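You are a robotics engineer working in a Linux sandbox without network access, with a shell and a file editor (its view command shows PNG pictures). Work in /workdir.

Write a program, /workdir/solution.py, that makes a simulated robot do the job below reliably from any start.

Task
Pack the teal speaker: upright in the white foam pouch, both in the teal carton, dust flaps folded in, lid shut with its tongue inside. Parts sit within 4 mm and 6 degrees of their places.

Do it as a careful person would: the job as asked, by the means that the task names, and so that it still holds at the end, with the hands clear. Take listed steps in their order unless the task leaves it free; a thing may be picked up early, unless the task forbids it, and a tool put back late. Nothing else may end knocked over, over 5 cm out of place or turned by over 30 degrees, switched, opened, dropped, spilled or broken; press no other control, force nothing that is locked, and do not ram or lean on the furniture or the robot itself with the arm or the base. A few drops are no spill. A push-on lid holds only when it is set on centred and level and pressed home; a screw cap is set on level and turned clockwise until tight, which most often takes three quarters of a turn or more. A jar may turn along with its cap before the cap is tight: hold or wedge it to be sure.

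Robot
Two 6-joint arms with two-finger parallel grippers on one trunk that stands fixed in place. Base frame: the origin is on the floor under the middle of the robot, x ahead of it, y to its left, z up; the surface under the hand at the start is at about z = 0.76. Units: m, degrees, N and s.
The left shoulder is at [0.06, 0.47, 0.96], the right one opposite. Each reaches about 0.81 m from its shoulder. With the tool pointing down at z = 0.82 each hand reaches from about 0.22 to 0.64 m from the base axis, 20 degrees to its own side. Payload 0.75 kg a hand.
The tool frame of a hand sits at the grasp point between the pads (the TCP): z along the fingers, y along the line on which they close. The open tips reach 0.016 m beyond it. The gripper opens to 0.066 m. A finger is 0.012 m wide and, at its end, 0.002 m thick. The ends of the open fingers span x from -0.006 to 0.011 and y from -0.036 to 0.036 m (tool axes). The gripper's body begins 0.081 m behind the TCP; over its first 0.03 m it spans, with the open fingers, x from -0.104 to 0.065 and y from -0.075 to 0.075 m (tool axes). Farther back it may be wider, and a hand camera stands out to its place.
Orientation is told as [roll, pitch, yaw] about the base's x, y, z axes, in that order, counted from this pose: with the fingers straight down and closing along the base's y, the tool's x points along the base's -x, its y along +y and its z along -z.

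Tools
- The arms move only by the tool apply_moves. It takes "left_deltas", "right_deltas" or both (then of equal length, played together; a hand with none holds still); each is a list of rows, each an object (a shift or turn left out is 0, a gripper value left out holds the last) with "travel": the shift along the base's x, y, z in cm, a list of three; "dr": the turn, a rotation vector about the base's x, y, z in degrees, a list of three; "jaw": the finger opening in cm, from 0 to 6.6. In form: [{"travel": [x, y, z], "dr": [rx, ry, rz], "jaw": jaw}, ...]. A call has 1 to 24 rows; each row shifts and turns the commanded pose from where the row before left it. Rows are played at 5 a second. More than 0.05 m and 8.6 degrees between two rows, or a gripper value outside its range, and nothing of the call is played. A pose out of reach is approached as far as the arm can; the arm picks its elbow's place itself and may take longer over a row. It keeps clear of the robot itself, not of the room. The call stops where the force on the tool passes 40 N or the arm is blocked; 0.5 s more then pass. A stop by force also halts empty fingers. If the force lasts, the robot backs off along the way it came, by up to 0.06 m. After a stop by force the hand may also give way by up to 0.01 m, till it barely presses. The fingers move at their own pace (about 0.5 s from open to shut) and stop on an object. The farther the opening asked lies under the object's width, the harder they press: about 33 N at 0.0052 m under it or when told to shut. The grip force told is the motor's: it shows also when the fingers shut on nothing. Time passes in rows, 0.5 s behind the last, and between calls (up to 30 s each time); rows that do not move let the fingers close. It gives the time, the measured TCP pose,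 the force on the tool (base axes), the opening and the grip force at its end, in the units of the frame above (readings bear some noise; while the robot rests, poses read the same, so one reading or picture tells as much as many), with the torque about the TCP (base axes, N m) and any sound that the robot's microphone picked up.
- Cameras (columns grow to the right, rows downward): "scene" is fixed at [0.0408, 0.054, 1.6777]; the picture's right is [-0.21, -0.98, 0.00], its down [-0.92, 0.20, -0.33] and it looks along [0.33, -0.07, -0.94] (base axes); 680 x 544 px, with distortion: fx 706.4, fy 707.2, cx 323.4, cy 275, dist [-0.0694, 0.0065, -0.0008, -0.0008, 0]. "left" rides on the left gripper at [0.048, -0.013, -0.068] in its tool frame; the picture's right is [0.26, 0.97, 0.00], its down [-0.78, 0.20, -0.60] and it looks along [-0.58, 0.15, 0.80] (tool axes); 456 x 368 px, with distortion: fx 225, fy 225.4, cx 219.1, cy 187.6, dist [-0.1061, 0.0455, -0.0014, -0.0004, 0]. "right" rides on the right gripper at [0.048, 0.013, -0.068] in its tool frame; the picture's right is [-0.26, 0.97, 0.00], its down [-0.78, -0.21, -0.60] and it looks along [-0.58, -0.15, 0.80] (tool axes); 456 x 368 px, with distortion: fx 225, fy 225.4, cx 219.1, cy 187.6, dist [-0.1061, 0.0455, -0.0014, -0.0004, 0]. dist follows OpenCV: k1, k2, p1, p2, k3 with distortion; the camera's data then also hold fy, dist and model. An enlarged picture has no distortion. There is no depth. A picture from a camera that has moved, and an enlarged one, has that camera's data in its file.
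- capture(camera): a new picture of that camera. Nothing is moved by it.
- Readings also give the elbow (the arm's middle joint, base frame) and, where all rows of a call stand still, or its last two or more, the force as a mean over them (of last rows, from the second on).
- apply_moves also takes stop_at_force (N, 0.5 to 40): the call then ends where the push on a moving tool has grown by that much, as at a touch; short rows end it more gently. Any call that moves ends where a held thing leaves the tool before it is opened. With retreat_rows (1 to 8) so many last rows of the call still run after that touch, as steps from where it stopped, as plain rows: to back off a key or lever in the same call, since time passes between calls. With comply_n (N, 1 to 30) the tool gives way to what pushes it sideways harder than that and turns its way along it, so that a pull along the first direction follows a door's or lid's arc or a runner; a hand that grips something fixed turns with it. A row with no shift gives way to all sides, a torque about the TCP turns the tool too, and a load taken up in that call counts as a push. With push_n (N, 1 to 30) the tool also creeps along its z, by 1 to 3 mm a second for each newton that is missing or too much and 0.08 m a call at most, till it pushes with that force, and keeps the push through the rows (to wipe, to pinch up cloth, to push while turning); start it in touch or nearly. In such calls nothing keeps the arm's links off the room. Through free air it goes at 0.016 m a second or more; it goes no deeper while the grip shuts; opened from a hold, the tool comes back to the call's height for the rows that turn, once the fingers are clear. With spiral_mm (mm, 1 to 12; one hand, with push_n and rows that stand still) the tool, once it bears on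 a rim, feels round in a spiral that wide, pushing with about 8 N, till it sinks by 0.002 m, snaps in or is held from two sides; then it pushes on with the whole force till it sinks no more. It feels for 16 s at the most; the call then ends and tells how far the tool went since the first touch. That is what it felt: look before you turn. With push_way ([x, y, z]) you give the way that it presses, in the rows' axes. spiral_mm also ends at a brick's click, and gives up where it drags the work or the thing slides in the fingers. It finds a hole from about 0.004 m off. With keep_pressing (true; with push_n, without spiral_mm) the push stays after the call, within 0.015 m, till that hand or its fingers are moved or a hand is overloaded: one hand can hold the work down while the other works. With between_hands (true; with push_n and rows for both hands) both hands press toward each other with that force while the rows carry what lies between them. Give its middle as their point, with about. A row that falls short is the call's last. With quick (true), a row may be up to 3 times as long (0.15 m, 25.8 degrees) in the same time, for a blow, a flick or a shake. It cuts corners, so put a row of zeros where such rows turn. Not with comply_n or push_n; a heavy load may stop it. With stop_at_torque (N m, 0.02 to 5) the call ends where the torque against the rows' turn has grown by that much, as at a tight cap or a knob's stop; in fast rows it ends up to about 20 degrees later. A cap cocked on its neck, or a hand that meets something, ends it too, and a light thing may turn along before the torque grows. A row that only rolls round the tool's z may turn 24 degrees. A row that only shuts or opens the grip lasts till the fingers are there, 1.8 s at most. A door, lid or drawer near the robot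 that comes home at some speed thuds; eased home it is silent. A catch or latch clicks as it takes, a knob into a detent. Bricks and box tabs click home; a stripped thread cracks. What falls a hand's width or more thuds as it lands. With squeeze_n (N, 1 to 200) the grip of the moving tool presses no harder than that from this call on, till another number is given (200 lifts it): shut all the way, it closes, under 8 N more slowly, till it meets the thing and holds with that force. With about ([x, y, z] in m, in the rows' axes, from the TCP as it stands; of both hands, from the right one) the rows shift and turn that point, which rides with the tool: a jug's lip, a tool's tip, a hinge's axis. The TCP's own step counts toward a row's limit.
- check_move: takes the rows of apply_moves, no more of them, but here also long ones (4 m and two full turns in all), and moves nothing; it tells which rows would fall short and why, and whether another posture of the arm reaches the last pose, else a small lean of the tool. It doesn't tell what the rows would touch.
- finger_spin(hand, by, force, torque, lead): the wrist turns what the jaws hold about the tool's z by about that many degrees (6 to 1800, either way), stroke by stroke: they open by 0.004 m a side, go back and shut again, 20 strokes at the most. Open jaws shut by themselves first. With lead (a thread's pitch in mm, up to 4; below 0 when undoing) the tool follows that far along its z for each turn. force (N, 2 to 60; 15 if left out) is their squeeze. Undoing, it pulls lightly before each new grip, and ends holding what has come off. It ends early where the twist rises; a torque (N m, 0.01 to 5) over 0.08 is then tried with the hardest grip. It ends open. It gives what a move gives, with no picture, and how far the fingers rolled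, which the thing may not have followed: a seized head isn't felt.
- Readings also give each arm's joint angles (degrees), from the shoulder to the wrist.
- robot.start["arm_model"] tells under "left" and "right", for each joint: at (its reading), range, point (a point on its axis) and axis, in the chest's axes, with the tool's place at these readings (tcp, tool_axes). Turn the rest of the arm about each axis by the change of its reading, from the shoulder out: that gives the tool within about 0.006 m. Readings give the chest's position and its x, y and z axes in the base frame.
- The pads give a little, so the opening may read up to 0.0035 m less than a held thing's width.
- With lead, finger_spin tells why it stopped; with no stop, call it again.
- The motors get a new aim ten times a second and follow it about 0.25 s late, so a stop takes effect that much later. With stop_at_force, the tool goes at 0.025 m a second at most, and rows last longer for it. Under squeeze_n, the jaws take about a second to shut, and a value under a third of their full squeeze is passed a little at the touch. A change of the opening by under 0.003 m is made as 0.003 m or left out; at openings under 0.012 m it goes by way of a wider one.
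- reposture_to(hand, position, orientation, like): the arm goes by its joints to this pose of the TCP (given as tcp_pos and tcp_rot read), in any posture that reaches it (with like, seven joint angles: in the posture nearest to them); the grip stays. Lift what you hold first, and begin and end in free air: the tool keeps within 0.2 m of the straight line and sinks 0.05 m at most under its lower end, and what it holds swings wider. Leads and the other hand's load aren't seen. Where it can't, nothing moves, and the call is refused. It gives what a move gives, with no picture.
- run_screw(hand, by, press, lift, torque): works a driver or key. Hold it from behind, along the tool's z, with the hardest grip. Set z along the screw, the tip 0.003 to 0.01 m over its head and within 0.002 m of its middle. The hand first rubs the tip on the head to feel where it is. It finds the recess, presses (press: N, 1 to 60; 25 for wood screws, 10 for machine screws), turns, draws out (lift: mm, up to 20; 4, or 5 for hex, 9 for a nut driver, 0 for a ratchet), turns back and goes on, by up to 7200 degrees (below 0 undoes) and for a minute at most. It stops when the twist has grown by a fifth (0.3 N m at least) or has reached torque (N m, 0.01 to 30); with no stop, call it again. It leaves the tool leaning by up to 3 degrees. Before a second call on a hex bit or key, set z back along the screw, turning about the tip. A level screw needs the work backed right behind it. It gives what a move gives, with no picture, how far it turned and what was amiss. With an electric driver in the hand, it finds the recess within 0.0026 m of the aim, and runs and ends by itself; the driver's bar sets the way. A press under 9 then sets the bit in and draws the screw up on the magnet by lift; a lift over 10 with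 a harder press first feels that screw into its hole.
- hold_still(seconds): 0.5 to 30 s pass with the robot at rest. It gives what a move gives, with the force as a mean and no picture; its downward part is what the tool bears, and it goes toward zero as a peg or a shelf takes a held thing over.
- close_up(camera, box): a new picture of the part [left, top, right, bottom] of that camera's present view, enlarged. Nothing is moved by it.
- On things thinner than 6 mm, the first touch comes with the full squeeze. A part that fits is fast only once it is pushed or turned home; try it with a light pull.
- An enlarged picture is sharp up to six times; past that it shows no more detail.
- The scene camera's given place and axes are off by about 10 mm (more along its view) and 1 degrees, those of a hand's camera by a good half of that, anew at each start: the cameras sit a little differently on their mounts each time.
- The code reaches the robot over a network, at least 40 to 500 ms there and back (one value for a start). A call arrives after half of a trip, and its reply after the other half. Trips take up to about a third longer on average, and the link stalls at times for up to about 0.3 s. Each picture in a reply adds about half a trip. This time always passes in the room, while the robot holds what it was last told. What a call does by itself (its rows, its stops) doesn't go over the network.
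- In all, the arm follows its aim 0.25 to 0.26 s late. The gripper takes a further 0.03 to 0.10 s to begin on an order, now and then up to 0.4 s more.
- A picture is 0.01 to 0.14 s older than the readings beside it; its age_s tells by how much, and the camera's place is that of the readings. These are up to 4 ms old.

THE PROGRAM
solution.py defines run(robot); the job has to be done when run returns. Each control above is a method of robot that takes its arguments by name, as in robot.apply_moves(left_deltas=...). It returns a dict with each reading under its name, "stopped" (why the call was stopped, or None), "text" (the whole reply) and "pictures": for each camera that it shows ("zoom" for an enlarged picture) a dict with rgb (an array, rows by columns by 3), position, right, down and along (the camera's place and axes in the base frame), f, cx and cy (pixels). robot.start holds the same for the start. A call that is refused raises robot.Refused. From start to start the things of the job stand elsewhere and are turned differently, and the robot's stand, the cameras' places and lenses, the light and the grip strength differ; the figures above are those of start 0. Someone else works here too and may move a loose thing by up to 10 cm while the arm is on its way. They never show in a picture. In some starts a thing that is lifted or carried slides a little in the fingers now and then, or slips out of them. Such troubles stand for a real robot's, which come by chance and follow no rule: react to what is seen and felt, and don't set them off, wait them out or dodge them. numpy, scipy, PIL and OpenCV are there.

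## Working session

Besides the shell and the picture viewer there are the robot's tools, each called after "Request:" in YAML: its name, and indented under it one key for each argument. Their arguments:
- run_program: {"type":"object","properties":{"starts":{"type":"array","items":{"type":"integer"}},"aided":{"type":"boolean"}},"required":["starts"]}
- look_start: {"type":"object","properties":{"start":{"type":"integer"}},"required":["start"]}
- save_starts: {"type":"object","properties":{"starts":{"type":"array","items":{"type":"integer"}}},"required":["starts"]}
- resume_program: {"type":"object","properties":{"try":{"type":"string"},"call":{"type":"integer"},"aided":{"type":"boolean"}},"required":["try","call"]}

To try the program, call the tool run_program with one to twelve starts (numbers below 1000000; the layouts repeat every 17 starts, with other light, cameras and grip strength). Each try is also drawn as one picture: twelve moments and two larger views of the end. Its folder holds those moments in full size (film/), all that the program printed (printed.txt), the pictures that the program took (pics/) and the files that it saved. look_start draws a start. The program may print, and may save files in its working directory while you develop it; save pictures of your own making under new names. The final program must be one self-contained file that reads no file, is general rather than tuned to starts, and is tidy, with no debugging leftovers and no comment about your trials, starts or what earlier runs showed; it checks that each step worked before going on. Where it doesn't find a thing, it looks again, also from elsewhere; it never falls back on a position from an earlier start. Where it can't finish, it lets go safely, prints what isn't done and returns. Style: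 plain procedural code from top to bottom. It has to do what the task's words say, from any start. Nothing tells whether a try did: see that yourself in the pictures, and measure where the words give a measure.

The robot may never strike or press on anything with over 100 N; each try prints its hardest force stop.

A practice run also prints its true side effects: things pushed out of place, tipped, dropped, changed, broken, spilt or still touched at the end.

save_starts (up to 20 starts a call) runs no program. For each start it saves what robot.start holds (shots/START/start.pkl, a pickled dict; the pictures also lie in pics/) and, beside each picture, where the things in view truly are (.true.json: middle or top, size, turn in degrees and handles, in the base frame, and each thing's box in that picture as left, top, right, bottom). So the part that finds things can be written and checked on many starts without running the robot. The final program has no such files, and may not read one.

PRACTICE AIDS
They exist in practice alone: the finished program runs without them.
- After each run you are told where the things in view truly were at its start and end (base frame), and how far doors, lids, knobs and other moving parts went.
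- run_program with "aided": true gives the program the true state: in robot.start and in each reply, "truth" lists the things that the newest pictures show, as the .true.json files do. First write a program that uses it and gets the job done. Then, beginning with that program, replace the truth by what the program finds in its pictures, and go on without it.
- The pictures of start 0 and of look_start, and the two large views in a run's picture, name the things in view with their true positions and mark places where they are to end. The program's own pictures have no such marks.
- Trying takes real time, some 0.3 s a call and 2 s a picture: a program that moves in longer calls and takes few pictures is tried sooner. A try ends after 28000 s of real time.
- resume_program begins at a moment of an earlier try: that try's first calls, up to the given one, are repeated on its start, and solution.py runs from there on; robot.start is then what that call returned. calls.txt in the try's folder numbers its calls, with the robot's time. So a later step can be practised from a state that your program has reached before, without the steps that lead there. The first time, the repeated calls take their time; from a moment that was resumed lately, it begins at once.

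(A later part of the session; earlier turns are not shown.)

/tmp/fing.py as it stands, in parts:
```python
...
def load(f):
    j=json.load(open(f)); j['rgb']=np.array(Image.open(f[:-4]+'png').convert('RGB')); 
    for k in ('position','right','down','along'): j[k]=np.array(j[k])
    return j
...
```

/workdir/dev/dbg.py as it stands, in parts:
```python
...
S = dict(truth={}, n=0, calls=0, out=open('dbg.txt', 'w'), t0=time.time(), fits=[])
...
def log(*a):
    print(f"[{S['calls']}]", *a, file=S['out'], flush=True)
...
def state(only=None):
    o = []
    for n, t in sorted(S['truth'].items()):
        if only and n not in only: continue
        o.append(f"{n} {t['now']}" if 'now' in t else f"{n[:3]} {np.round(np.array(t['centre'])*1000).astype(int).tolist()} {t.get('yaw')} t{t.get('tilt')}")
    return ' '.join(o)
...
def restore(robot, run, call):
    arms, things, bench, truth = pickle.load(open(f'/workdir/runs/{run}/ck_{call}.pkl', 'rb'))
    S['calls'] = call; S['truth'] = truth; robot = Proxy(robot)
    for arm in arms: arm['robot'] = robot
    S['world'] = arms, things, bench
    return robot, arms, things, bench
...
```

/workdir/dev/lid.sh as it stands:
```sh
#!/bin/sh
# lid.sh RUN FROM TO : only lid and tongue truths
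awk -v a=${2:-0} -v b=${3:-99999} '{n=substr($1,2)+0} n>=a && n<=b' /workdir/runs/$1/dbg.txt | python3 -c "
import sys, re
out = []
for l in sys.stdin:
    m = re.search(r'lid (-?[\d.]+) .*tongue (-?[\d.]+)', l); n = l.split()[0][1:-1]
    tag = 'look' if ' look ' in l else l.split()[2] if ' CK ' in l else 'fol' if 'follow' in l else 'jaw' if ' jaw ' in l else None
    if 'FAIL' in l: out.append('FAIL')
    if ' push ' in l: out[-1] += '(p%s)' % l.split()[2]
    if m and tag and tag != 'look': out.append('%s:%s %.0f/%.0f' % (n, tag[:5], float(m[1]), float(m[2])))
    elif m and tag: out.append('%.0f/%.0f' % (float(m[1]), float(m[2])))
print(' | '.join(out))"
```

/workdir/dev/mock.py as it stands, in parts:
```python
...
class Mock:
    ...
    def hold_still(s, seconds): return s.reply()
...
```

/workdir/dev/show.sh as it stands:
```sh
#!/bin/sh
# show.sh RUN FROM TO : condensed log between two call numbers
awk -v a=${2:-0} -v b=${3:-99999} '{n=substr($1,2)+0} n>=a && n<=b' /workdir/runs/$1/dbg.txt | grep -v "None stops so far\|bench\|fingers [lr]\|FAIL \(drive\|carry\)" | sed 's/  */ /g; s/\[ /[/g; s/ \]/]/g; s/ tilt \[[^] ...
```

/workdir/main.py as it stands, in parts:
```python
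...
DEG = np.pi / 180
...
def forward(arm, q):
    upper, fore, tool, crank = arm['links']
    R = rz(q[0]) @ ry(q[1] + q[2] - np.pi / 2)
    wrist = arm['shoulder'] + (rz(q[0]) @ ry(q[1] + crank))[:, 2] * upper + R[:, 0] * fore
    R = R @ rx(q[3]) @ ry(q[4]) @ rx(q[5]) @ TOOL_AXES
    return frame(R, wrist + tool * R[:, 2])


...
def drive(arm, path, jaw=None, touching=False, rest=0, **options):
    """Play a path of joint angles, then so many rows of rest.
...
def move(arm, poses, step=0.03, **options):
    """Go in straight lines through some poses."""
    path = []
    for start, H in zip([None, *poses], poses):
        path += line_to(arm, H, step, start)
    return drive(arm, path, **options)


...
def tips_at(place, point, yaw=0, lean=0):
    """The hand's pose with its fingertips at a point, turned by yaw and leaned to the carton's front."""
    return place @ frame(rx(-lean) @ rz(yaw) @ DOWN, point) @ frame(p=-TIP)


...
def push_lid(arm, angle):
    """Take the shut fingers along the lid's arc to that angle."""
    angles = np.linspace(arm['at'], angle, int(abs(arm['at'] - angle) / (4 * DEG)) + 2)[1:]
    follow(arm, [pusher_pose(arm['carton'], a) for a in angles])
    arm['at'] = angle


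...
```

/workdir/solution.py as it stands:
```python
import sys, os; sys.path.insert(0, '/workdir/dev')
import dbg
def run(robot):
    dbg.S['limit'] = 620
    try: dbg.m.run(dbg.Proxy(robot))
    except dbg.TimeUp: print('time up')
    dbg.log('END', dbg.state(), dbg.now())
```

```bash
cd /workdir; sh dev/lid.sh 034_start3 186 400 | sed 's/ | / /g' | cut -c1-1800; echo; sh dev/lid.sh 034_start8 209 400 | sed 's/ | / /g'; echo; sh dev/lid.sh 034_start10 209 400 | sed 's/ | / /g'; echo; cut -c1-170 runs/030_start5/dbg.txt | grep -v "^\[[0-9]*\] look" | tail -22; grep "click" runs/03*/dbg.txt | head
```

```text
186:jaw 30/24 187:stock 30/24 30/24 30/24 194:get_b 30/24 195:fol 26/24(p26.0) 25/24 198:fol 19/24(p21.4) 19/24 19/24 202:fol 21/72 21/72 21/110 206:fol 4/105(p5.7) 4/91 208:tuck_ 5/92 209:fol -0/88(p-5.0) 210:fol 28/60(p29.0) 29/60 213:fol -0/0(p-5.0) 214:fol 27/24(p29.0) 28/24 217:fol 21/24(p21.7) 21/24 21/24 224:fol 22/97 22/97 22/107 228:fol 5/110(p4.7) 5/110 230:tuck_ 3/91 231:fol -0/88(p-5.0) 232:fol 27/58(p29.0) 27/58 235:fol -0/0(p-5.0) 236:fol 27/24(p29.0) 28/24 239:fol 21/24(p21.9) 20/24 20/24 243:fol 21/99 21/99 245:fol 6/110(p6.1) 5/110 247:tuck_ 4/92 248:fol -0/88(p-5.0) 249:fol 27/59(p29.0) 28/58 252:fol -0/0(p-5.0) 253:fol 26/24(p29.0) 27/24 256:fol 20/24(p22.5) 20/24 20/24 260:fol 21/94 21/94 21/106 264:fol 4/98(p6.2) 4/91 266:tuck_ 3/91 267:fol -0/88(p-5.0) 268:fol 26/58(p29.0) 26/58 FAIL 272:jaw 26/58 274:jaw 26/58 276:jaw 26/58 278:jaw 30/58 279:stock 30/58 30/58 30/58 286:get_b 30/58 287:fol 25/58(p26.0) 25/57 290:fol 20/57(p21.9) 20/57 20/57 294:fol 20/101 20/101 296:fol 5/110(p5.8) 5/103 298:tuck_ 4/92 299:fol -0/88(p-5.0) 300:fol 28/60(p29.0) 29/60 303:fol -0/0(p-5.0) 304:fol 27/24(p29.0) 28/24 307:fol 21/24(p22.0) 21/24 21/24 311:fol 22/104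 22/104 313:fol 2/94(p4.9) 2/90 315:tuck_ 2/90 316:fol -0/88(p-5.0) 317:fol 27/57(p29.0) 28/57 320:fol -0/0(p-5.0) 321:fol 26/24(p29.0) 26/24 324:fol 19/24(p21.3) 19/24 19/24 328:fol 20/98 20/98 20/110 332:fol 7/110(p6.7) 7/110 334:tuck_ 6/92

209:fol 22/72 22/72 23/110 213:fol 6/109(p6.1) 5/110 215:tuck_ 5/92 216:fol -0/88(p-5.0) 217:fol 24/63(p29.0) 24/63 220:fol -0/0(p-5.0) 221:fol 24/23(p29.0) 25/23 224:fol 21/23(p24.8) 21/23 21/23 228:fol 23/75 23/75 22/110 232:fol 8/110(p6.9) 5/110 234:tuck_ 5/92 235:fol -0/88(p-5.0) 236:fol 25/64(p29.0) 25/64 FAIL 240:jaw 25/64 242:jaw 25/64 244:jaw 25/64 247:jaw 25/64

209:fol -0/88(p-5.0) 210:fol 30/62(p29.0) 30/61 213:fol -0/0(p-5.0) 214:fol 29/23(p29.0) 30/23 217:fol 20/23(p20.5) 20/23 20/23 221:fol 20/105 20/106 223:fol 9/110(p4.5) 7/110 225:tuck_ 5/92 226:fol -0/88(p-5.0) 227:fol 30/62(p29.0) 29/62 FAIL 231:jaw 30/62 233:jaw 30/62 235:jaw 30/62 238:jaw 30/62

[225] unfold 5.0/63.9[41.5,110.1] 5.7/67.1[40.8,110.6] 5.0/63.8[41.5,110.1] 3.7/56.0[43.1,109.6]
[227] free t=420.0 None F [6.8, 10.0, -4.5] car [362. 106. 819.] 1.0 t 0 [4.4, 4.4, 25.5, 62.5]
[232] above t=429.1 None F [6.8, 10.0, -4.5] car [362. 106. 819.] 1.0 t 0 [4.4, 4.4, 25.5, 62.5]
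[233]   settle [-0.6 -0.2  0.9] turn [0. 0. 0.]
[235] before t=433.1 [0.5 0.1 0.6] F [6.8, 10.0, -4.5] car [362. 106. 819.] 1.0 t 0 [4.4, 4.4, 25.5, 62.5]
[245]   ! apply_moves None heard: thud
[258] in 25.5/62.5[39.7,137.1](43.6,133.0) 25.8/65.0[39.2,136.9](42.1,131.2) 27.1/74.2[37.0,136.7](40.0,129.8) 28.3/85.8[34.1,136.1](37.0,129.1) 28.1/90.7[33.0,135.2](35.
[260] right near (27.0, 100.1)
[280] down 26.9/100.1[30.9,132.9] 26.7/100.1[30.9,132.6] 25.1/102.5[30.6,130.7] 23.8/104.2[30.4,129.1] 19.9/108.6[29.8,124.7] 18.1/110.0[29.6,122.7] 17.5/110.0[29.7,122.1
[282] away t=478.3 None F [5.4, -4.9, -2.7] car [362. 106. 819.] 1.0 t 0 [4.4, 1.7, 7.9, 93.5]
[285]   ! apply_moves None heard: thud, thud
[286] shut 3.7/91.1[34.0,106.3] -0.0/87.8[34.1,102.0]
[296] release -0.0/87.8[34.1,102.0] -0.0/87.8[34.1,102.0] 0.0/87.8[34.1,102.0] 0.0/87.8[34.1,102.0] 0.0/87.8[34.1,102.0]
[298] end t=493.7 None F [6.3, 8.3, -3.1] car [362. 106. 819.] 1.0 t 0 [4.4, 0.6, 0.0, 87.8]
[300] later t=515.2 None F [6.3, 8.3, -3.1] car [362. 106. 819.] 1.0 t 0 [4.4, 0.6, 0.0, 87.8]
[300] checkpoint 300 car [362, 106, 819] 1.0 t0 f+ 4.4 f- 0.6 lid 0.0 pou [359, 106, 809] -1.0 t0 spe [358, 106, 816] -2.0 t0 tongue 87.8 t=515.2 real=383
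```

```bash
cd /workdir
cat > dev/exp.py <<'E'
import sys; sys.path.insert(0, '/workdir/dev')
import dbg
from dbg import *
def run(robot):
    x = robot.start['left_tcp_pos']
    cands = [('034_start10', 171), ('034_start8', 173)]
    def miss(c):
        arms = pickle.load(open(f'/workdir/runs/{c[0]}/ck_{c[1]}.pkl', 'rb'))[0]
        return norm(forward(arms[0], arms[0]['q'])[:3, 3] - x)
    c = min(cands, key=miss)
    robot, arms, things, bench = restore(robot, *c)
    front, rear = arms
    say = lambda tag: print(tag, S.get('clock'), state(['lid', 'tongue']), S['reply'].get('right_force'))
    m.push_lid(rear, -5 * DEG); say('pressed')
    robot.hold_still(seconds=8)
    m.push_lid(rear, 29 * DEG); say('released')
    robot.hold_still(seconds=10)
    m.drive(rear, [], touching=True); say('later')
E
cp dev/exp.py solution.py; ls runs/034_start10/ck_171.pkl runs/034_start8/ck_173.pkl
```

```text
runs/034_start10/ck_171.pkl
runs/034_start8/ck_173.pkl
```

Request:
resume_program:
  try: "034_start10"
  call: 171
  aided: true

```text
start 10: the program ran to its end; ended at 413 s after 5 calls; force stops 0; side effects: none; picture: runs/035_start10/film.png
truly, at the start (base frame, m): teal carton middle [0.384, 0.16, 0.819], turned 148.0 degrees; white foam pouch middle [0.464, -0.063, 0.805], turned -117.0 degrees; teal speaker middle [0.34, -0.131, 0.808], turned -51.0 degrees; left teal dust flap middle [0.328, 0.197, 0.889], turned to 132.0 degrees (shut 0.0, open 90.0); tongue of the teal carton middle [0.426, 0.228, 0.926], turned to 100.0 degrees (shut 90.0, open 0.0); teal carton lid middle [0.416, 0.211, 0.899], turned to 140.1 degrees (shut 0.0, open 90.0); right teal dust flap middle [0.442, 0.126, 0.889], turned to 132.0 degrees (shut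 0.0, open 90.0); volume knob middle [0.604, 0.083, 0.85], turned to 60.0 degrees (shut 0.0, open 120.0); power key middle [0.607, 0.056, 0.846], slid to -0.0 (shut 0.0, open 0.002); portable speaker middle [0.605, 0.059, 0.802], turned -86.0 degrees; left dust flap middle [0.673, 0.156, 0.894], turned to 90.0 degrees (shut 0.0, open 90.0); volume knob middle [0.613, -0.037, 0.85], turned to 60.0 degrees (shut 0.0, open 120.0); right dust flap middle [0.671, 0.268, 0.894], turned to 90.0 degrees (shut 0.0, open 90.0); power key middle [0.612, -0.064, 0.846], slid to -0.0 (shut 0.0, open 0.002); tuck flap middle [0.703, 0.213, 0.952], turned to 12.0 degrees (shut 90.0, open 0.0); check scale tare button middle [0.324, -0.435, 0.779], slid to -0.0 (shut 0.0, open 0.002)
truly, at the end (base frame, m): teal carton middle [0.342, 0.133, 0.819], turned 6.0 degrees; white foam pouch middle [0.342, 0.134, 0.809], turned 6.0 degrees; teal speaker middle [0.345, 0.134, 0.816], turned 6.0 degrees; teal carton lid middle [0.342, 0.127, 0.894], turned to 29.6 degrees (shut 0.0, open 90.0); tongue of the teal carton middle [0.339, 0.163, 0.907], turned to 59.5 degrees (shut 90.0, open 0.0); right teal dust flap middle [0.303, 0.127, 0.878], turned to 5.1 degrees (shut 0.0, open 90.0); left teal dust flap middle [0.38, 0.135, 0.878], turned to 5.1 degrees (shut 0.0, open 90.0); volume knob middle [0.604, 0.083, 0.85], turned to 60.0 degrees (shut 0.0, open 120.0); power key middle [0.607, 0.056, 0.846], slid to -0.0 (shut 0.0, open 0.002); portable speaker middle [0.605, 0.059, 0.802], turned -86.0 degrees; volume knob middle [0.613, -0.037, 0.85], turned to 60.0 degrees (shut 0.0, open 120.0); left dust flap middle [0.673, 0.156, 0.894], turned to 90.0 degrees (shut 0.0, open 90.0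); power key middle [0.612, -0.064, 0.846], slid to -0.0 (shut 0.0, open 0.002); right dust flap middle [0.671, 0.268, 0.894], turned to 90.0 degrees (shut 0.0, open 90.0); portable speaker middle [0.61, -0.061, 0.802], turned -96.0 degrees; speaker carton middle [0.671, 0.212, 0.819], turned 91.0 degrees
truly, parts that move: left teal dust flap turns from 0 (shut) to 90 (open) degrees: 132 at the start, -0 to 132.1 on the way, 5.1 at the end; tongue of the teal carton turns from 90 (shut) to 0 (open) degrees: 100 at the start, 17.4 to 109 on the way, 59.5 at the end; teal carton lid turns from 0 (shut) to 90 (open) degrees: 140.1 at the start, -0 to 144.1 on the way, 29.6 at the end; right teal dust flap turns from 0 (shut) to 90 (open) degrees: 132 at the start, -0 to 132.1 on the way, 5.1 at the end; volume knob turns from 0 (shut) to 120 (open) degrees: 60 at the start, 60 to 60 on the way, 60 at the end; power key slides from 0 (shut) to 2 (open) mm: -0 at the start, -0 to -0 on the way, -0 at the end; left dust flap turns from 0 (shut) to 90 (open) degrees: 90 at the start, 90 to 90 on the way, 90 at the end; volume knob turns from 0 (shut) to 120 (open) degrees: 60 at the start, 60 to 60 on the way, 60 at the end
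pressed 388.9 lid -0.0 tongue 87.8 [1.4, 1.1, 5.1]
released 400.7 lid 28.1 tongue 59.8 [6.0, 8.6, -3.2]
later 413.1 lid 29.6 tongue 59.5 [3.3, 5.8, -3.9]
```

```bash
cd /workdir
ls runs/020_start5 | grep -v fit_ | tr '\n' ' '; cut -c1-200 runs/020_start5/dbg.txt | grep -v " look \|settle" | head -40; echo; cut -c1-160 runs/017_start5/dbg.txt | grep -v " look \|settle" | head -30
```

```text
calls.txt ck_215.pkl ck_268.pkl dbg.txt film film.png pics poses.pkl printed.txt solution.py [162]   jaw 0 {'squeeze_n': 20} 0.0006 23.3
[165]   jaw 0.02 {} 0.0204 0.1
[168] car [362, 104, 819] 1.0 t0 f+ 133.2 f- 133.0 lid 152.2 pou [360, 104, 809] -2.0 t0 spe [358, 105, 816] -3.0 t0 tongue 100.4
[173] at tongue t=319.7 [-0.3  0.3 -1.1] F None car [362. 104. 819.] 1.0 t 0 [133.2, 133.0, 152.2, 100.4]
[173] 0.2249365590864088
[174]   ! apply_moves None heard: thud
[174]   jaw 0 {'squeeze_n': 15} 0.0008 12.1
[175] pinched t=322.6 None F None car [362. 105. 819.] 0.0 t 0 [133.2, 133.0, 154.3, 63.8]
[177] held t=328.1 None F None car [362. 105. 819.] 0.0 t 0 [133.2, 133.1, 153.9, 63.4]
[178]   jaw 0.036 {} 0.0358 0.1
[179] open t=330.2 None F None car [362. 105. 819.] 0.0 t 0 [133.2, 133.1, 153.9, 80.0]
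[181] up t=332.6 None F None car [362. 105. 819.] 0.0 t 0 [133.2, 133.1, 153.9, 80.0]
[188]   ! apply_moves None heard: thud
[191]   ! apply_moves None heard: thud
[193] up t=361.1 None F None car [362. 105. 819.] 0.0 t 0 [42.7, 42.3, 154.1, 80.5]
[196] prefold t=371.8 None F None car [362. 106. 819.] 1.0 t 0 [43.0, 42.6, 85.9, 81.1]
[198] up t=374.1 None F None car [362. 106. 819.] 1.0 t 0 [43.1, 42.7, 105.4, 81.2]
[207]   ! apply_moves None heard: thud
[208] hold t=394.8 [-0.3  1.7 -0. ] F None car [362. 106. 819.] 1.0 t 0 [-0.0, 1.6, 105.7, 81.2]
[211] push 48 [ 0.9  1.1 -1.4] t=401.6 None F [-5.9, -8.4, 0.4] car [362. 106. 819.] 1.0 t 0 [-0.0, 1.4, 51.8, 81.6]
[213] released t=404.8 None F [-5.9, -8.4, 0.4] car [362. 106. 819.] 1.0 t 0 [10.2, 10.2, 51.4, 81.8]
[215] push 20 [ 0.4  0.8 -2.1] t=408.1 None F [-4.4, -6.6, 1.7] car [362. 106. 819.] 1.0 t 0 [3.3, 3.3, 18.5, 81.9]
[215] checkpoint 215 car [362, 106, 819] 1.0 t0 f+ 3.3 f- 3.3 lid 18.5 pou [359, 106, 809] -1.0 t0 spe [358, 106, 816] -2.0 t0 tongue 81.9 t=408.1 real=430
[221] before t=415.8 [ 0.3 -0.1  1.5] F [-4.4, -6.6, 1.7] car [362. 106. 819.] 1.0 t 0 [3.3, 3.3, 18.5, 82.2]
[223] tuck 40.0 t=417.7 [-0.7  0.8 -2.9] F [-4.4, -6.6, 1.7] car [362. 106. 819.] 1.0 t 0 [3.3, 3.3, 18.5, 82.3]
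[225] tuck 38.5 t=419.6 [ 0.4  0.8 -2.2] F [-4.4, -6.6, 1.7] car [362. 107. 819.] 1.0 t 0 [3.4, 3.4, 19.3, 85.0]
[227] tuck 37.0 t=421.6 [ 0.6  2.2 -1.8] F [-4.4, -6.6, 1.7] car [363. 107. 819.] 0.0 t 0 [3.5, 3.5, 19.7, 86.2]
[229] tuck 35.5 t=423.4 [ 0.6  3.3 -1.9] F [-4.4, -6.6, 1.7] car [363. 107. 819.] 0.0 t 0 [3.5, 3.5, 20.1, 88.3]
[231] tuck 34.0 t=425.3 [ 0.9  3.9 -2.1] F [-4.4, -6.6, 1.7] car [363. 107. 819.] 0.0 t 0 [3.5, 3.5, 20.1, 89.6]
[233] tuck 32.5 t=427.2 [ 1.2  4.7 -2.1] F [-4.4, -6.6, 1.7] car [363. 106. 819.] 0.0 t 0 [3.5, 3.5, 20.1, 89.8]
[235] tuck 31.0 t=429.0 [ 2.1  5.4 -2. ] F [-4.4, -6.6, 1.7] car [364. 105. 819.] 1.0 t 0 [3.5, 3.5, 20.1, 89.8]
[237] tuck 29.5 t=430.9 [ 2.6  6.  -2.2] F [-4.4, -6.6, 1.7] car [365. 105. 819.] 1.0 t 0 [3.5, 3.5, 20.1, 89.7]
[239] tuck 28.0 t=432.8 [ 3.   6.8 -2.2] F [-4.4, -6.6, 1.7] car [365. 104. 819.] 1.0 t 0 [3.5, 3.5, 20.1, 89.8]
[241] tuck 26.5 t=434.7 [ 3.7  7.  -2.2] F [-4.4, -6.6, 1.7] car [366. 103. 819.] 1.0 t 0 [3.5, 3.5, 20.0, 90.0]
[243] tuck 25.0 t=436.5 [ 4.4  7.5 -2.2] F [-4.4, -6.6, 1.7] car [367. 102. 819.] 1.0 t 0 [3.5, 3.5, 20.0, 90.0]
[245] tuck 23.5 t=438.4 [ 5.2  8.1 -2.1] F [-4.4, -6.6, 1.7] car [367. 101. 819.] 1.0 t 0 [3.5, 3.5, 20.0, 90.1]
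[247] tuck 22.0 t=440.3 [ 5.8  8.8 -1.9] F [-4.4, -6.6, 1.7] car [368. 100. 819.] 1.0 t 0 [3.5, 3.5, 20.0, 90.0]
[249] push 17 [ 6.4 -0.2  4.1] t=442.0 None F [6.0, 5.5, 0.2] car [368.  99. 819.] 1.0 t 0 [3.5, 3.5, 20.0, 89.7]
[251] push 14 [ 6.7 -0.9  6.5] t=443.6 None F [2.6, -3.0, 8.5] car [369.  99. 819.] 1.0 t 0 [3.5, 3.5, 19.9, 89.8]
[253] push 11 [ 6.9 -1.7  8.9] t=445.3 None F [-4.2, -9.1, 9.0] car [369.  99. 819.] 1.0 t 0 [3.5, 3.5, 19.8, 89.8]

[162]   jaw 0 {'squeeze_n': 20} 0.0006 23.1
[163] pinched t=300.7 None F None car [358. 148. 819.] 25.0 t 0 [133.1, 133.0, 152.3, 100.4]
[165] lifted t=303.0 None F None car [358. 149. 829.] 25.0 t 2 [133.1, 133.0, 152.3, 100.4]
[165] car [358, 149, 829] 25.0 t2 f+ 133.1 f- 133.0 lid 152.3 pou [355, 148, 820] 23.0 t2 spe [354, 148, 827] 22.0 t2 tongue 100.4
[167] carried t=306.5 None F None car [372.  66. 825.] 1.0 t 2 [133.2, 133.0, 152.4, 100.4]
[167] car [372, 66, 825] 1.0 t2 f+ 133.2 f- 133.0 lid 152.4 pou [369, 67, 816] -2.0 t2 spe [368, 67, 823] -3.0 t2 tongue 100.4
[169] down t=308.5 None F None car [374.  64. 820.] 1.0 t 1 [133.2, 133.0, 152.5, 100.4]
[170]   jaw 0.02 {} 0.0204 0.1
[173] car [374, 64, 819] 1.0 t0 f+ 133.1 f- 133.1 lid 152.6 pou [371, 65, 809] -2.0 t0 spe [370, 65, 816] -3.0 t0 tongue 100.4
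[176]   ! apply_moves None heard: thud
[179]   ! apply_moves None heard: thud
[181] up t=338.3 None F None car [374.  64. 819.] 1.0 t 0 [42.7, 42.3, 152.8, 100.5]
[185] up t=349.8 None F None car [374.  64. 819.] 1.0 t 0 [42.9, 42.6, 99.3, 100.5]
[192] checkpoint 192 car [374, 64, 819] 1.0 t0 f+ 42.9 f- 42.6 lid 99.3 pou [371, 64, 809] -2.0 t0 spe [370, 65, 816] -3.0 t0 tongue 100.5 t=363.7 real=192
[195]   ! apply_moves None heard: thud
[196] hold t=371.2 [-0.2  0.9  0.4] F None car [374.  64. 819.] 1.0 t 0 [1.5, -0.0, 101.9, 100.5]
[200] push 60 [ 0.4  0.6 -2.5] t=378.6 None F [-6.2, -7.6, -0.2] car [374.  64. 819.] 1.0 t 0 [1.8, -0.0, 57.4, 100.5]
[202] push 52 [ 1.1 -0.4 -1.9] t=380.7 None F [-5.8, -7.1, 0.9] car [374.  64. 819.] 1.0 t 0 [1.9, -0.0, 50.1, 100.5]
[204] push 46 [ 0.7 -0.6 -1.6] t=382.7 None F [-4.5, -5.3, 1.8] car [374.  64. 819.] 1.0 t 0 [2.0, -0.0, 44.1, 100.5]
[206] released t=386.1 None F [-4.5, -5.3, 1.8] car [374.  64. 819.] 1.0 t 0 [8.0, 8.0, 43.8, 100.5]
[208] push 20 [ 0.4 -1.2 -2.4] t=389.0 None F [-4.9, -7.2, 2.1] car [374.  64. 819.] 1.0 t 0 [3.0, 3.0, 16.4, 100.5]
[210] push 13 [-0.  -0.9 -1.9] t=390.9 None F [-4.6, -7.3, 1.9] car [374.  64. 819.] 1.0 t 0 [2.0, 2.0, 9.8, 100.5]
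[212] push 9 [ 0.5 -0.7 -1.7] t=392.8 None F [-4.1, -6.7, 3.1] car [374.  64. 819.] 1.0 t 0 [1.5, 1.5, 6.2, 100.5]
[214] push 5 [ 0.1 -0.9 -2.7] t=394.7 None F [-5.0, -6.9, 2.0] car [374.  64. 819.] 1.0 t 0 [0.8, 0.8, 1.4, 100.5]
[215]   ! apply_moves None heard: thud
[216] push 0 [0.8 0.  0.7] t=396.6 None F [-4.5, -6.0, 3.9] car [374.  64. 819.] 1.0 t 0 [0.6, 0.6, -0.0, 100.5]
[218] push -4 [1.  1.7 4.2] t=398.6 None F [-2.1, -4.1, 5.9] car [374.  64. 819.] 1.0 t 0 [0.6, 0.6, -0.0, 100.5]
[220] push -8 [0.6 2.3 7.7] t=400.4 None F [1.0, 1.5, 6.7] car [374.  64. 819.] 1.0 t 0 [0.6, 0.6, -0.0, 100.5]
[222] end t=402.6 None F [1.0, 1.5, 6.7] car [374.  64. 819.] 1.0 t 0 [5.3, 5.3, 31.0, 100.5]
[223] checkpoint 223 car [374, 64, 819] 1.0 t0 f+ 5.3 f- 5.3 lid 31.0 pou [371, 65, 809] -2.0 t0 spe [370, 65, 816] -3.0 t0 tongue 100.5 t=402.6 real=345
```

```bash
cd /workdir; for r in 022 023; do echo == $r; cut -c1-200 runs/${r}_start5/dbg.txt | grep -v " look \|settle\|heard" | sed 's/car \[[^]]*\] [-0-9.]* t [0-9]*//; s/None F//; s/  */ /g' | head -16; done; for r in runs/03[23]_start*; do echo -n "$r: "; grep "CK stock\|END" $r/dbg.txt | grep -o "lid [0-9]\{1,2\}\.[0-9] " | tr '\n' ' '; echo; done | grep lid
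```

```text
== 022
[230] held t=449.2 [1.8, -1.1, 4.3] [0.6, 0.6, -0.0, 100.5]
[232] after 30 s t=451.9 [1.6, -1.3, -3.4] [0.6, 5.2, 30.2, 100.5]
[236] held t=516.9 [0.3, -0.8, 3.4] [0.6, 0.6, -0.0, 100.5]
[238] after 60 s t=519.6 [1.3, -0.8, -4.0] [0.6, 5.2, 30.2, 100.5]
[243] deep t=529.8 [-2.3, 2.2, 38.2] [0.6, 0.6, -0.0, 100.5]
[245] held t=532.5 [-2.4, 3.1, -2.7] [0.6, 1.7, 7.6, 100.5]
[247] after depth 0.04 t=535.3 [0.7, -0.3, -4.3] [0.6, 5.2, 30.2, 100.5]
[249] ! apply_moves stopped in row 7 (left hand): the force on the tool passed its limit at 45 N (the readings are from after the stop); the commanded pose is now the measured one stops so far: 1, t
[249] FAIL drive the left arm was stopped: stopped in row 7 (left hand): the force on the tool passed its limit at 45 N (the readings are from after the stop); the commanded pose is now the measured o
== 023
[217] push 62 t=411.2 [6.1, 9.3, -1.8] [10.1, 10.1, 51.1, 82.0]
[219] push 20 t=414.3 [-6.1, -8.0, 2.7] [3.2, 3.2, 17.9, 82.1]
[222] push 62 t=438.3 [5.9, 9.0, -1.9] [7.6, 7.6, 42.0, 82.8]
[224] push -3 t=441.9 [-3.5, -7.9, 5.7] [0.6, 0.6, -0.0, 0.5]
[227] push 62 t=456.5 [5.9, 9.4, -2.8] [3.7, 3.7, 21.1, 18.1]
[229] push -3 t=460.2 [-6.3, -7.1, 4.2] [0.6, 0.6, -0.0, 0.4]
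[231] end t=462.6 [-6.3, -7.1, 4.2] [3.7, 3.7, 21.1, 18.0]
runs/032_start0: lid 90.0  
runs/032_start1: lid 19.4  
runs/032_start5: lid 31.2  lid 29.7  lid 29.8  lid 29.8  
runs/033_start0: lid 29.8  lid 21.4  
runs/033_start1: lid 30.1  lid 5.6  lid 19.5  
runs/033_start15: lid 30.1  lid 29.6  
runs/033_start2: lid 30.2  lid 29.6  
runs/033_start4: lid 30.4  lid 29.6  lid 29.6  
runs/033_start5: lid 29.8  lid 29.7  
runs/033_start6: lid 26.6  lid 29.6  lid 21.2  
runs/033_start7: lid 0.0  
```

```bash
cd /workdir; cat > dev/exp.py <<'E'
import sys; sys.path.insert(0, '/workdir/dev')
import dbg
from dbg import *
def run(robot):
    robot, arms, things, bench = restore(robot, '034_start10', 171)
    front, rear = arms
    now = lambda k: S['truth'][k]['now']
    def say(tag): log('##', tag, S.get('clock'), 'lid', now('lid'), 'tongue', now('tongue'), 'flaps', now('f+'), now('f-'))
    def wait(s): robot.hold_still(seconds=s); m.drive(rear, [], touching=True)
    def free(tag): say(tag + ' held'); m.push_lid(rear, 45 * DEG); wait(2); say(tag + ' free')
    wait(30); free('30 s inside')
    m.push_lid(rear, -5 * DEG); wait(15); free('15 s outside at 0')
    m.push_lid(rear, 7 * DEG); wait(20); free('20 s outside over 0')
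    m.push_lid(rear, -14 * DEG); wait(10); free('10 s hard')
    # press near the hinge
    place = rear['carton']
    def top(y, z): return tips_at(place, [0, y, z], np.pi / 2, -20 * DEG)
    m.push_lid(rear, 45 * DEG)
    m.move(rear, [top(-0.020, 0.165)], step=0.015)
    m.move(rear, [top(-0.020, 0.110)], step=0.008, touching=True); wait(10); say('near hinge held %s' % S['reply']['right_force'])
    m.move(rear, [top(-0.020, 0.165)], step=0.008); wait(2); say('near hinge free')
    m.move(rear, [top(-0.031, 0.140)], step=0.015)
    m.move(rear, [top(-0.031, 0.105)], step=0.008, touching=True); wait(10); say('on hinge held %s' % S['reply']['right_force'])
    m.move(rear, [top(-0.031, 0.165)], step=0.008); wait(2); say('on hinge free')
    log('##', state())
E
cp dev/exp.py solution.py; cut -c1-200 runs/025_start5/dbg.txt | grep -v " look \|settle\|heard" | sed 's/car \[[^]]*\] [-0-9.]* t [0-9]*//; s/None F//; s/  */ /g' | tail -12
```

```text
[165] free t=326.0 None [133.2, 133.1, 80.5, 100.5]
[168] held 32 t=349.2 None [133.3, 133.2, 36.0, 100.5]
[170] free t=352.5 None [133.3, 133.2, 58.8, 100.5]
[173] held 20 t=375.3 None [133.4, 133.3, 17.2, 100.5]
[175] free t=378.5 None [133.4, 133.3, 41.2, 100.5]
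[178] held 8 t=401.3 None [137.0, 137.0, 6.8, 100.5]
[180] free t=404.6 None [137.1, 137.1, 32.6, 100.5]
[183] held -4 t=427.3 None [147.8, 147.8, -0.0, 100.5]
[185] free t=430.6 None [147.9, 147.9, 26.8, 100.5]
[188] held -4 t=452.7 None [148.4, 148.4, -0.0, 100.5]
[190] free t=456.1 None [148.4, 148.4, 26.8, 100.5]
[190] checkpoint 190 car [358, 148, 819] 25.0 t0 f+ 148.4 f- 148.4 lid 26.8 pou [355, 147, 809] 23.0 t0 spe [353, 148, 816] 21.0 t0 tongue 100.5 t=456.1 real=678
```

Request:
resume_program:
  try: "034_start10"
  call: 171
  aided: true

```text
start 10: the program ran to its end; ended at 566 s after 38 calls; force stops 0; side effects: none; picture: runs/036_start10/film.png
truly, at the start (base frame, m): teal carton middle [0.384, 0.16, 0.819], turned 148.0 degrees; white foam pouch middle [0.464, -0.063, 0.805], turned -117.0 degrees; teal speaker middle [0.34, -0.131, 0.808], turned -51.0 degrees; left teal dust flap middle [0.328, 0.197, 0.889], turned to 132.0 degrees (shut 0.0, open 90.0); tongue of the teal carton middle [0.426, 0.228, 0.926], turned to 100.0 degrees (shut 90.0, open 0.0); teal carton lid middle [0.416, 0.211, 0.899], turned to 140.1 degrees (shut 0.0, open 90.0); right teal dust flap middle [0.442, 0.126, 0.889], turned to 132.0 degrees (shut 0.0, open 90.0); volume knob middle [0.604, 0.083, 0.85], turned to 60.0 degrees (shut 0.0, open 120.0); power key middle [0.607, 0.056, 0.846], slid to -0.0 (shut 0.0, open 0.002); portable speaker middle [0.605, 0.059, 0.802], turned -86.0 degrees; left dust flap middle [0.673, 0.156, 0.894], turned to 90.0 degrees (shut 0.0, open 90.0); volume knob middle [0.613, -0.037, 0.85], turned to 60.0 degrees (shut 0.0, open 120.0); right dust flap middle [0.671, 0.268, 0.894], turned to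 90.0 degrees (shut 0.0, open 90.0); power key middle [0.612, -0.064, 0.846], slid to -0.0 (shut 0.0, open 0.002); tuck flap middle [0.703, 0.213, 0.952], turned to 12.0 degrees (shut 90.0, open 0.0); check scale tare button middle [0.324, -0.435, 0.779], slid to -0.0 (shut 0.0, open 0.002)
truly, at the end (base frame, m): teal carton middle [0.345, 0.146, 0.819], turned 6.0 degrees; tongue of the teal carton middle [0.342, 0.173, 0.918], turned to 20.5 degrees (shut 90.0, open 0.0); teal carton lid middle [0.346, 0.138, 0.897], turned to 35.1 degrees (shut 0.0, open 90.0); left teal dust flap middle [0.384, 0.148, 0.878], turned to 6.1 degrees (shut 0.0, open 90.0); volume knob middle [0.604, 0.083, 0.85], turned to 60.0 degrees (shut 0.0, open 120.0); power key middle [0.607, 0.056, 0.846], slid to -0.0 (shut 0.0, open 0.002); portable speaker middle [0.605, 0.059, 0.802], turned -86.0 degrees; volume knob middle [0.613, -0.037, 0.85], turned to 60.0 degrees (shut 0.0, open 120.0); power key middle [0.612, -0.064, 0.846], slid to -0.0 (shut 0.0, open 0.002); portable speaker middle [0.61, -0.061, 0.802], turned -96.0 degrees; right dust flap middle [0.671, 0.268, 0.894], turned to 90.0 degrees (shut 0.0, open 90.0); left dust flap middle [0.673, 0.156, 0.894], turned to 90.0 degrees (shut 0.0, open 90.0); speaker carton middle [0.671, 0.212, 0.819], turned 91.0 degrees; tuck flap middle [0.703, 0.213, 0.952], turned to 12.0 degrees (shut 90.0, open 0.0); carton lid middle [0.705, 0.213, 0.911], turned to 90.0 degrees (shut 0.0, open 90.0); volume knob middle [0.615, -0.157, 0.85], turned to 60.0 degrees (shut 0.0, open 120.0)
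truly, parts that move: left teal dust flap turns from 0 (shut) to 90 (open) degrees: 132 at the start, 6.1 to 132 on the way, 6.1 at the end; tongue of the teal carton turns from 90 (shut) to 0 (open) degrees: 100 at the start, 0.4 to 100 on the way, 20.5 at the end; teal carton lid turns from 0 (shut) to 90 (open) degrees: 140.1 at the start, -0 to 140.1 on the way, 35.1 at the end; right teal dust flap turns from 0 (shut) to 90 (open) degrees: 132 at the start, 132 to 132 on the way, 132 at the end; volume knob turns from 0 (shut) to 120 (open) degrees: 60 at the start, 60 to 60 on the way, 60 at the end; power key slides from 0 (shut) to 2 (open) mm: -0 at the start, -0 to -0 on the way, -0 at the end; left dust flap turns from 0 (shut) to 90 (open) degrees: 90 at the start, 90 to 90 on the way, 90 at the end; volume knob turns from 0 (shut) to 120 (open) degrees: 60 at the start, 60 to 60 on the way, 60 at the end
```

```bash
cd /workdir; grep "##\|FAIL" runs/036_start10/dbg.txt | cut -c1-200
```

```text
[173] ## 30 s inside held 419.5 lid 0.4 tongue 88.2 flaps 1.0 1.0
[176] ## 30 s inside free 427.0 lid 29.9 tongue 59.8 flaps 1.0 1.0
[179] ## 15 s outside at 0 held 448.0 lid -0.0 tongue 0.4 flaps 1.0 1.0
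[182] ## 15 s outside at 0 free 455.9 lid 29.5 tongue 19.6 flaps 1.0 1.0
[185] ## 20 s outside over 0 held 481.1 lid 3.7 tongue 20.7 flaps 1.0 1.0
[188] ## 20 s outside over 0 free 488.3 lid 29.5 tongue 20.8 flaps 1.0 1.0
[191] ## 10 s hard held 504.6 lid -0.0 tongue 0.4 flaps 1.0 1.0
[194] ## 10 s hard free 513.0 lid 29.5 tongue 19.6 flaps 1.0 1.0
[199] ## near hinge held [0.3, -2.1, 16.2] 534.0 lid 23.2 tongue 20.4 flaps 1.0 1.0
[202] ## near hinge free 541.0 lid 35.1 tongue 20.5 flaps 1.0 1.0
[206] ## on hinge held [-0.7, -1.7, -0.5] 557.6 lid 35.1 tongue 20.5 flaps 1.0 1.0
[209] ## on hinge free 565.5 lid 35.1 tongue 20.5 flaps 1.0 1.0
[209] ## car [345, 146, 819] 6.0 t0 f+ 1.0 f- 1.0 lid 35.1 pou [342, 134, 809] 6.0 t0 spe [345, 134, 816] 6.0 t0 tongue 20.5
```

```bash
cd /workdir
for r in 033_start0 033_start4 033_start6 033_start7 034_start3 034_start8 034_start9 034_start10; do echo "== $r"; n=$(grep "CK raise_lid" runs/$r/dbg.txt | head -1 | sed 's/\[\([0-9]*\).*/\1/'); W=150 sh dev/show.sh $r $((n-6)) $((n-1)) | grep "settle\|jaw 0 \|follow" | sed 's/car \[.*lid/lid/; s/pou .*tongue/tongue/; s/{[^}]*}//; s/elbow [0-9]*//' | tr '\n' '|'; echo; done; grep "CK stock" runs/033_start6/dbg.txt | tail -2 | cut -c1-170; grep -n "apex\|pinch\|set_jaw" runs/020_start5/solution.py | head
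```

```text
== 033_start0
[145] settle [-0.7 1.6 -1.4] |[146] jaw 0  0.0007 15.9|[147] follow miss [0.4 -0.3 2.8] |
== 033_start4
[142] settle [-0.7 1.3 -2.2] |[143] jaw 0  0.0005 27.1|[144] follow miss [0.9 1.3 1.8] |
== 033_start6
[139] settle [0.2 1.7 -2.1] [0.5 -0.3 -1.1] |[140] jaw 0  0.0008 10.9|[141] follow miss [-0.4 0.2 3.6] |
== 033_start7
[216] settle [-0.4 1.9 -1.5] |[217] jaw 0  0.0004 27.2|[219] follow miss [0.4 1.9 4.9] |
== 034_start3
[116] settle [-2.2 1.1 -0.] |[117] jaw 0  0.0004 24.6 lid 145.4 tongue 75.4|[118] follow miss [-0.4 -0.2 1.7]  lid 87.5 tongue 16.2|
== 034_start8
[140] settle [-3.5 0.6 -1.1] [0.1 -0.3 -0.8] |[141] jaw 0  0.0008 12.6 lid 144.0 tongue 74.7|[142] follow miss [0.8 1.1 2.3]  lid 87.3 tongue 15.4|
== 034_start9
[154] settle [0.1 1.4 -0.7] |[155] jaw 0  0.0003 26.8 lid 143.8 tongue 73.8|[156] follow miss [-0.2 0.5 1.5]  lid 89.8 tongue 17.3|
== 034_start10
[140] settle [1.1 1.3 0.2] [-0.4 1. -0.1] |[141] jaw 0  0.0005 27.4 lid 144.1 tongue 74.4|[142] follow miss [-0.7 0.1 2.4]  lid 88.4 tongue 17.4|
[228] CK stock car [362, 137, 819] 5.0 t0 f+ 4.6 f- 4.6 lid 26.6 pou [362, 136, 809] -176.0 t0 spe [362, 136, 816] -176.0 t0 tongue 68.4 IN [0. 0. 4. 0.] [-0.1 -1.   4.  
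[298] CK stock car [362, 137, 819] 5.0 t0 f+ 5.1 f- 5.1 lid 29.6 pou [362, 136, 809] -176.0 t0 spe [362, 135, 816] -176.0 t0 tongue 67.8 IN [0.1 1.  4.  0. ] [-0.1 -1.   
14:    set_jaw(L, 0, squeeze_n=20)
18:    set_jaw(L, 0.02); move(L, [shift(z=0.04) @ hand(L)], step=0.015, squeeze_n=200)
20:    grip = vertical(apex(152.5*DEG) + [0, 0, 0.002])
22:    set_jaw(L, 0, squeeze_n=15); x.see('pinched'); robot.hold_still(seconds=4); x.see('held')
23:    set_jaw(L, 0.036); x.see('open'); x.up(); assert now('tongue') < 88
```

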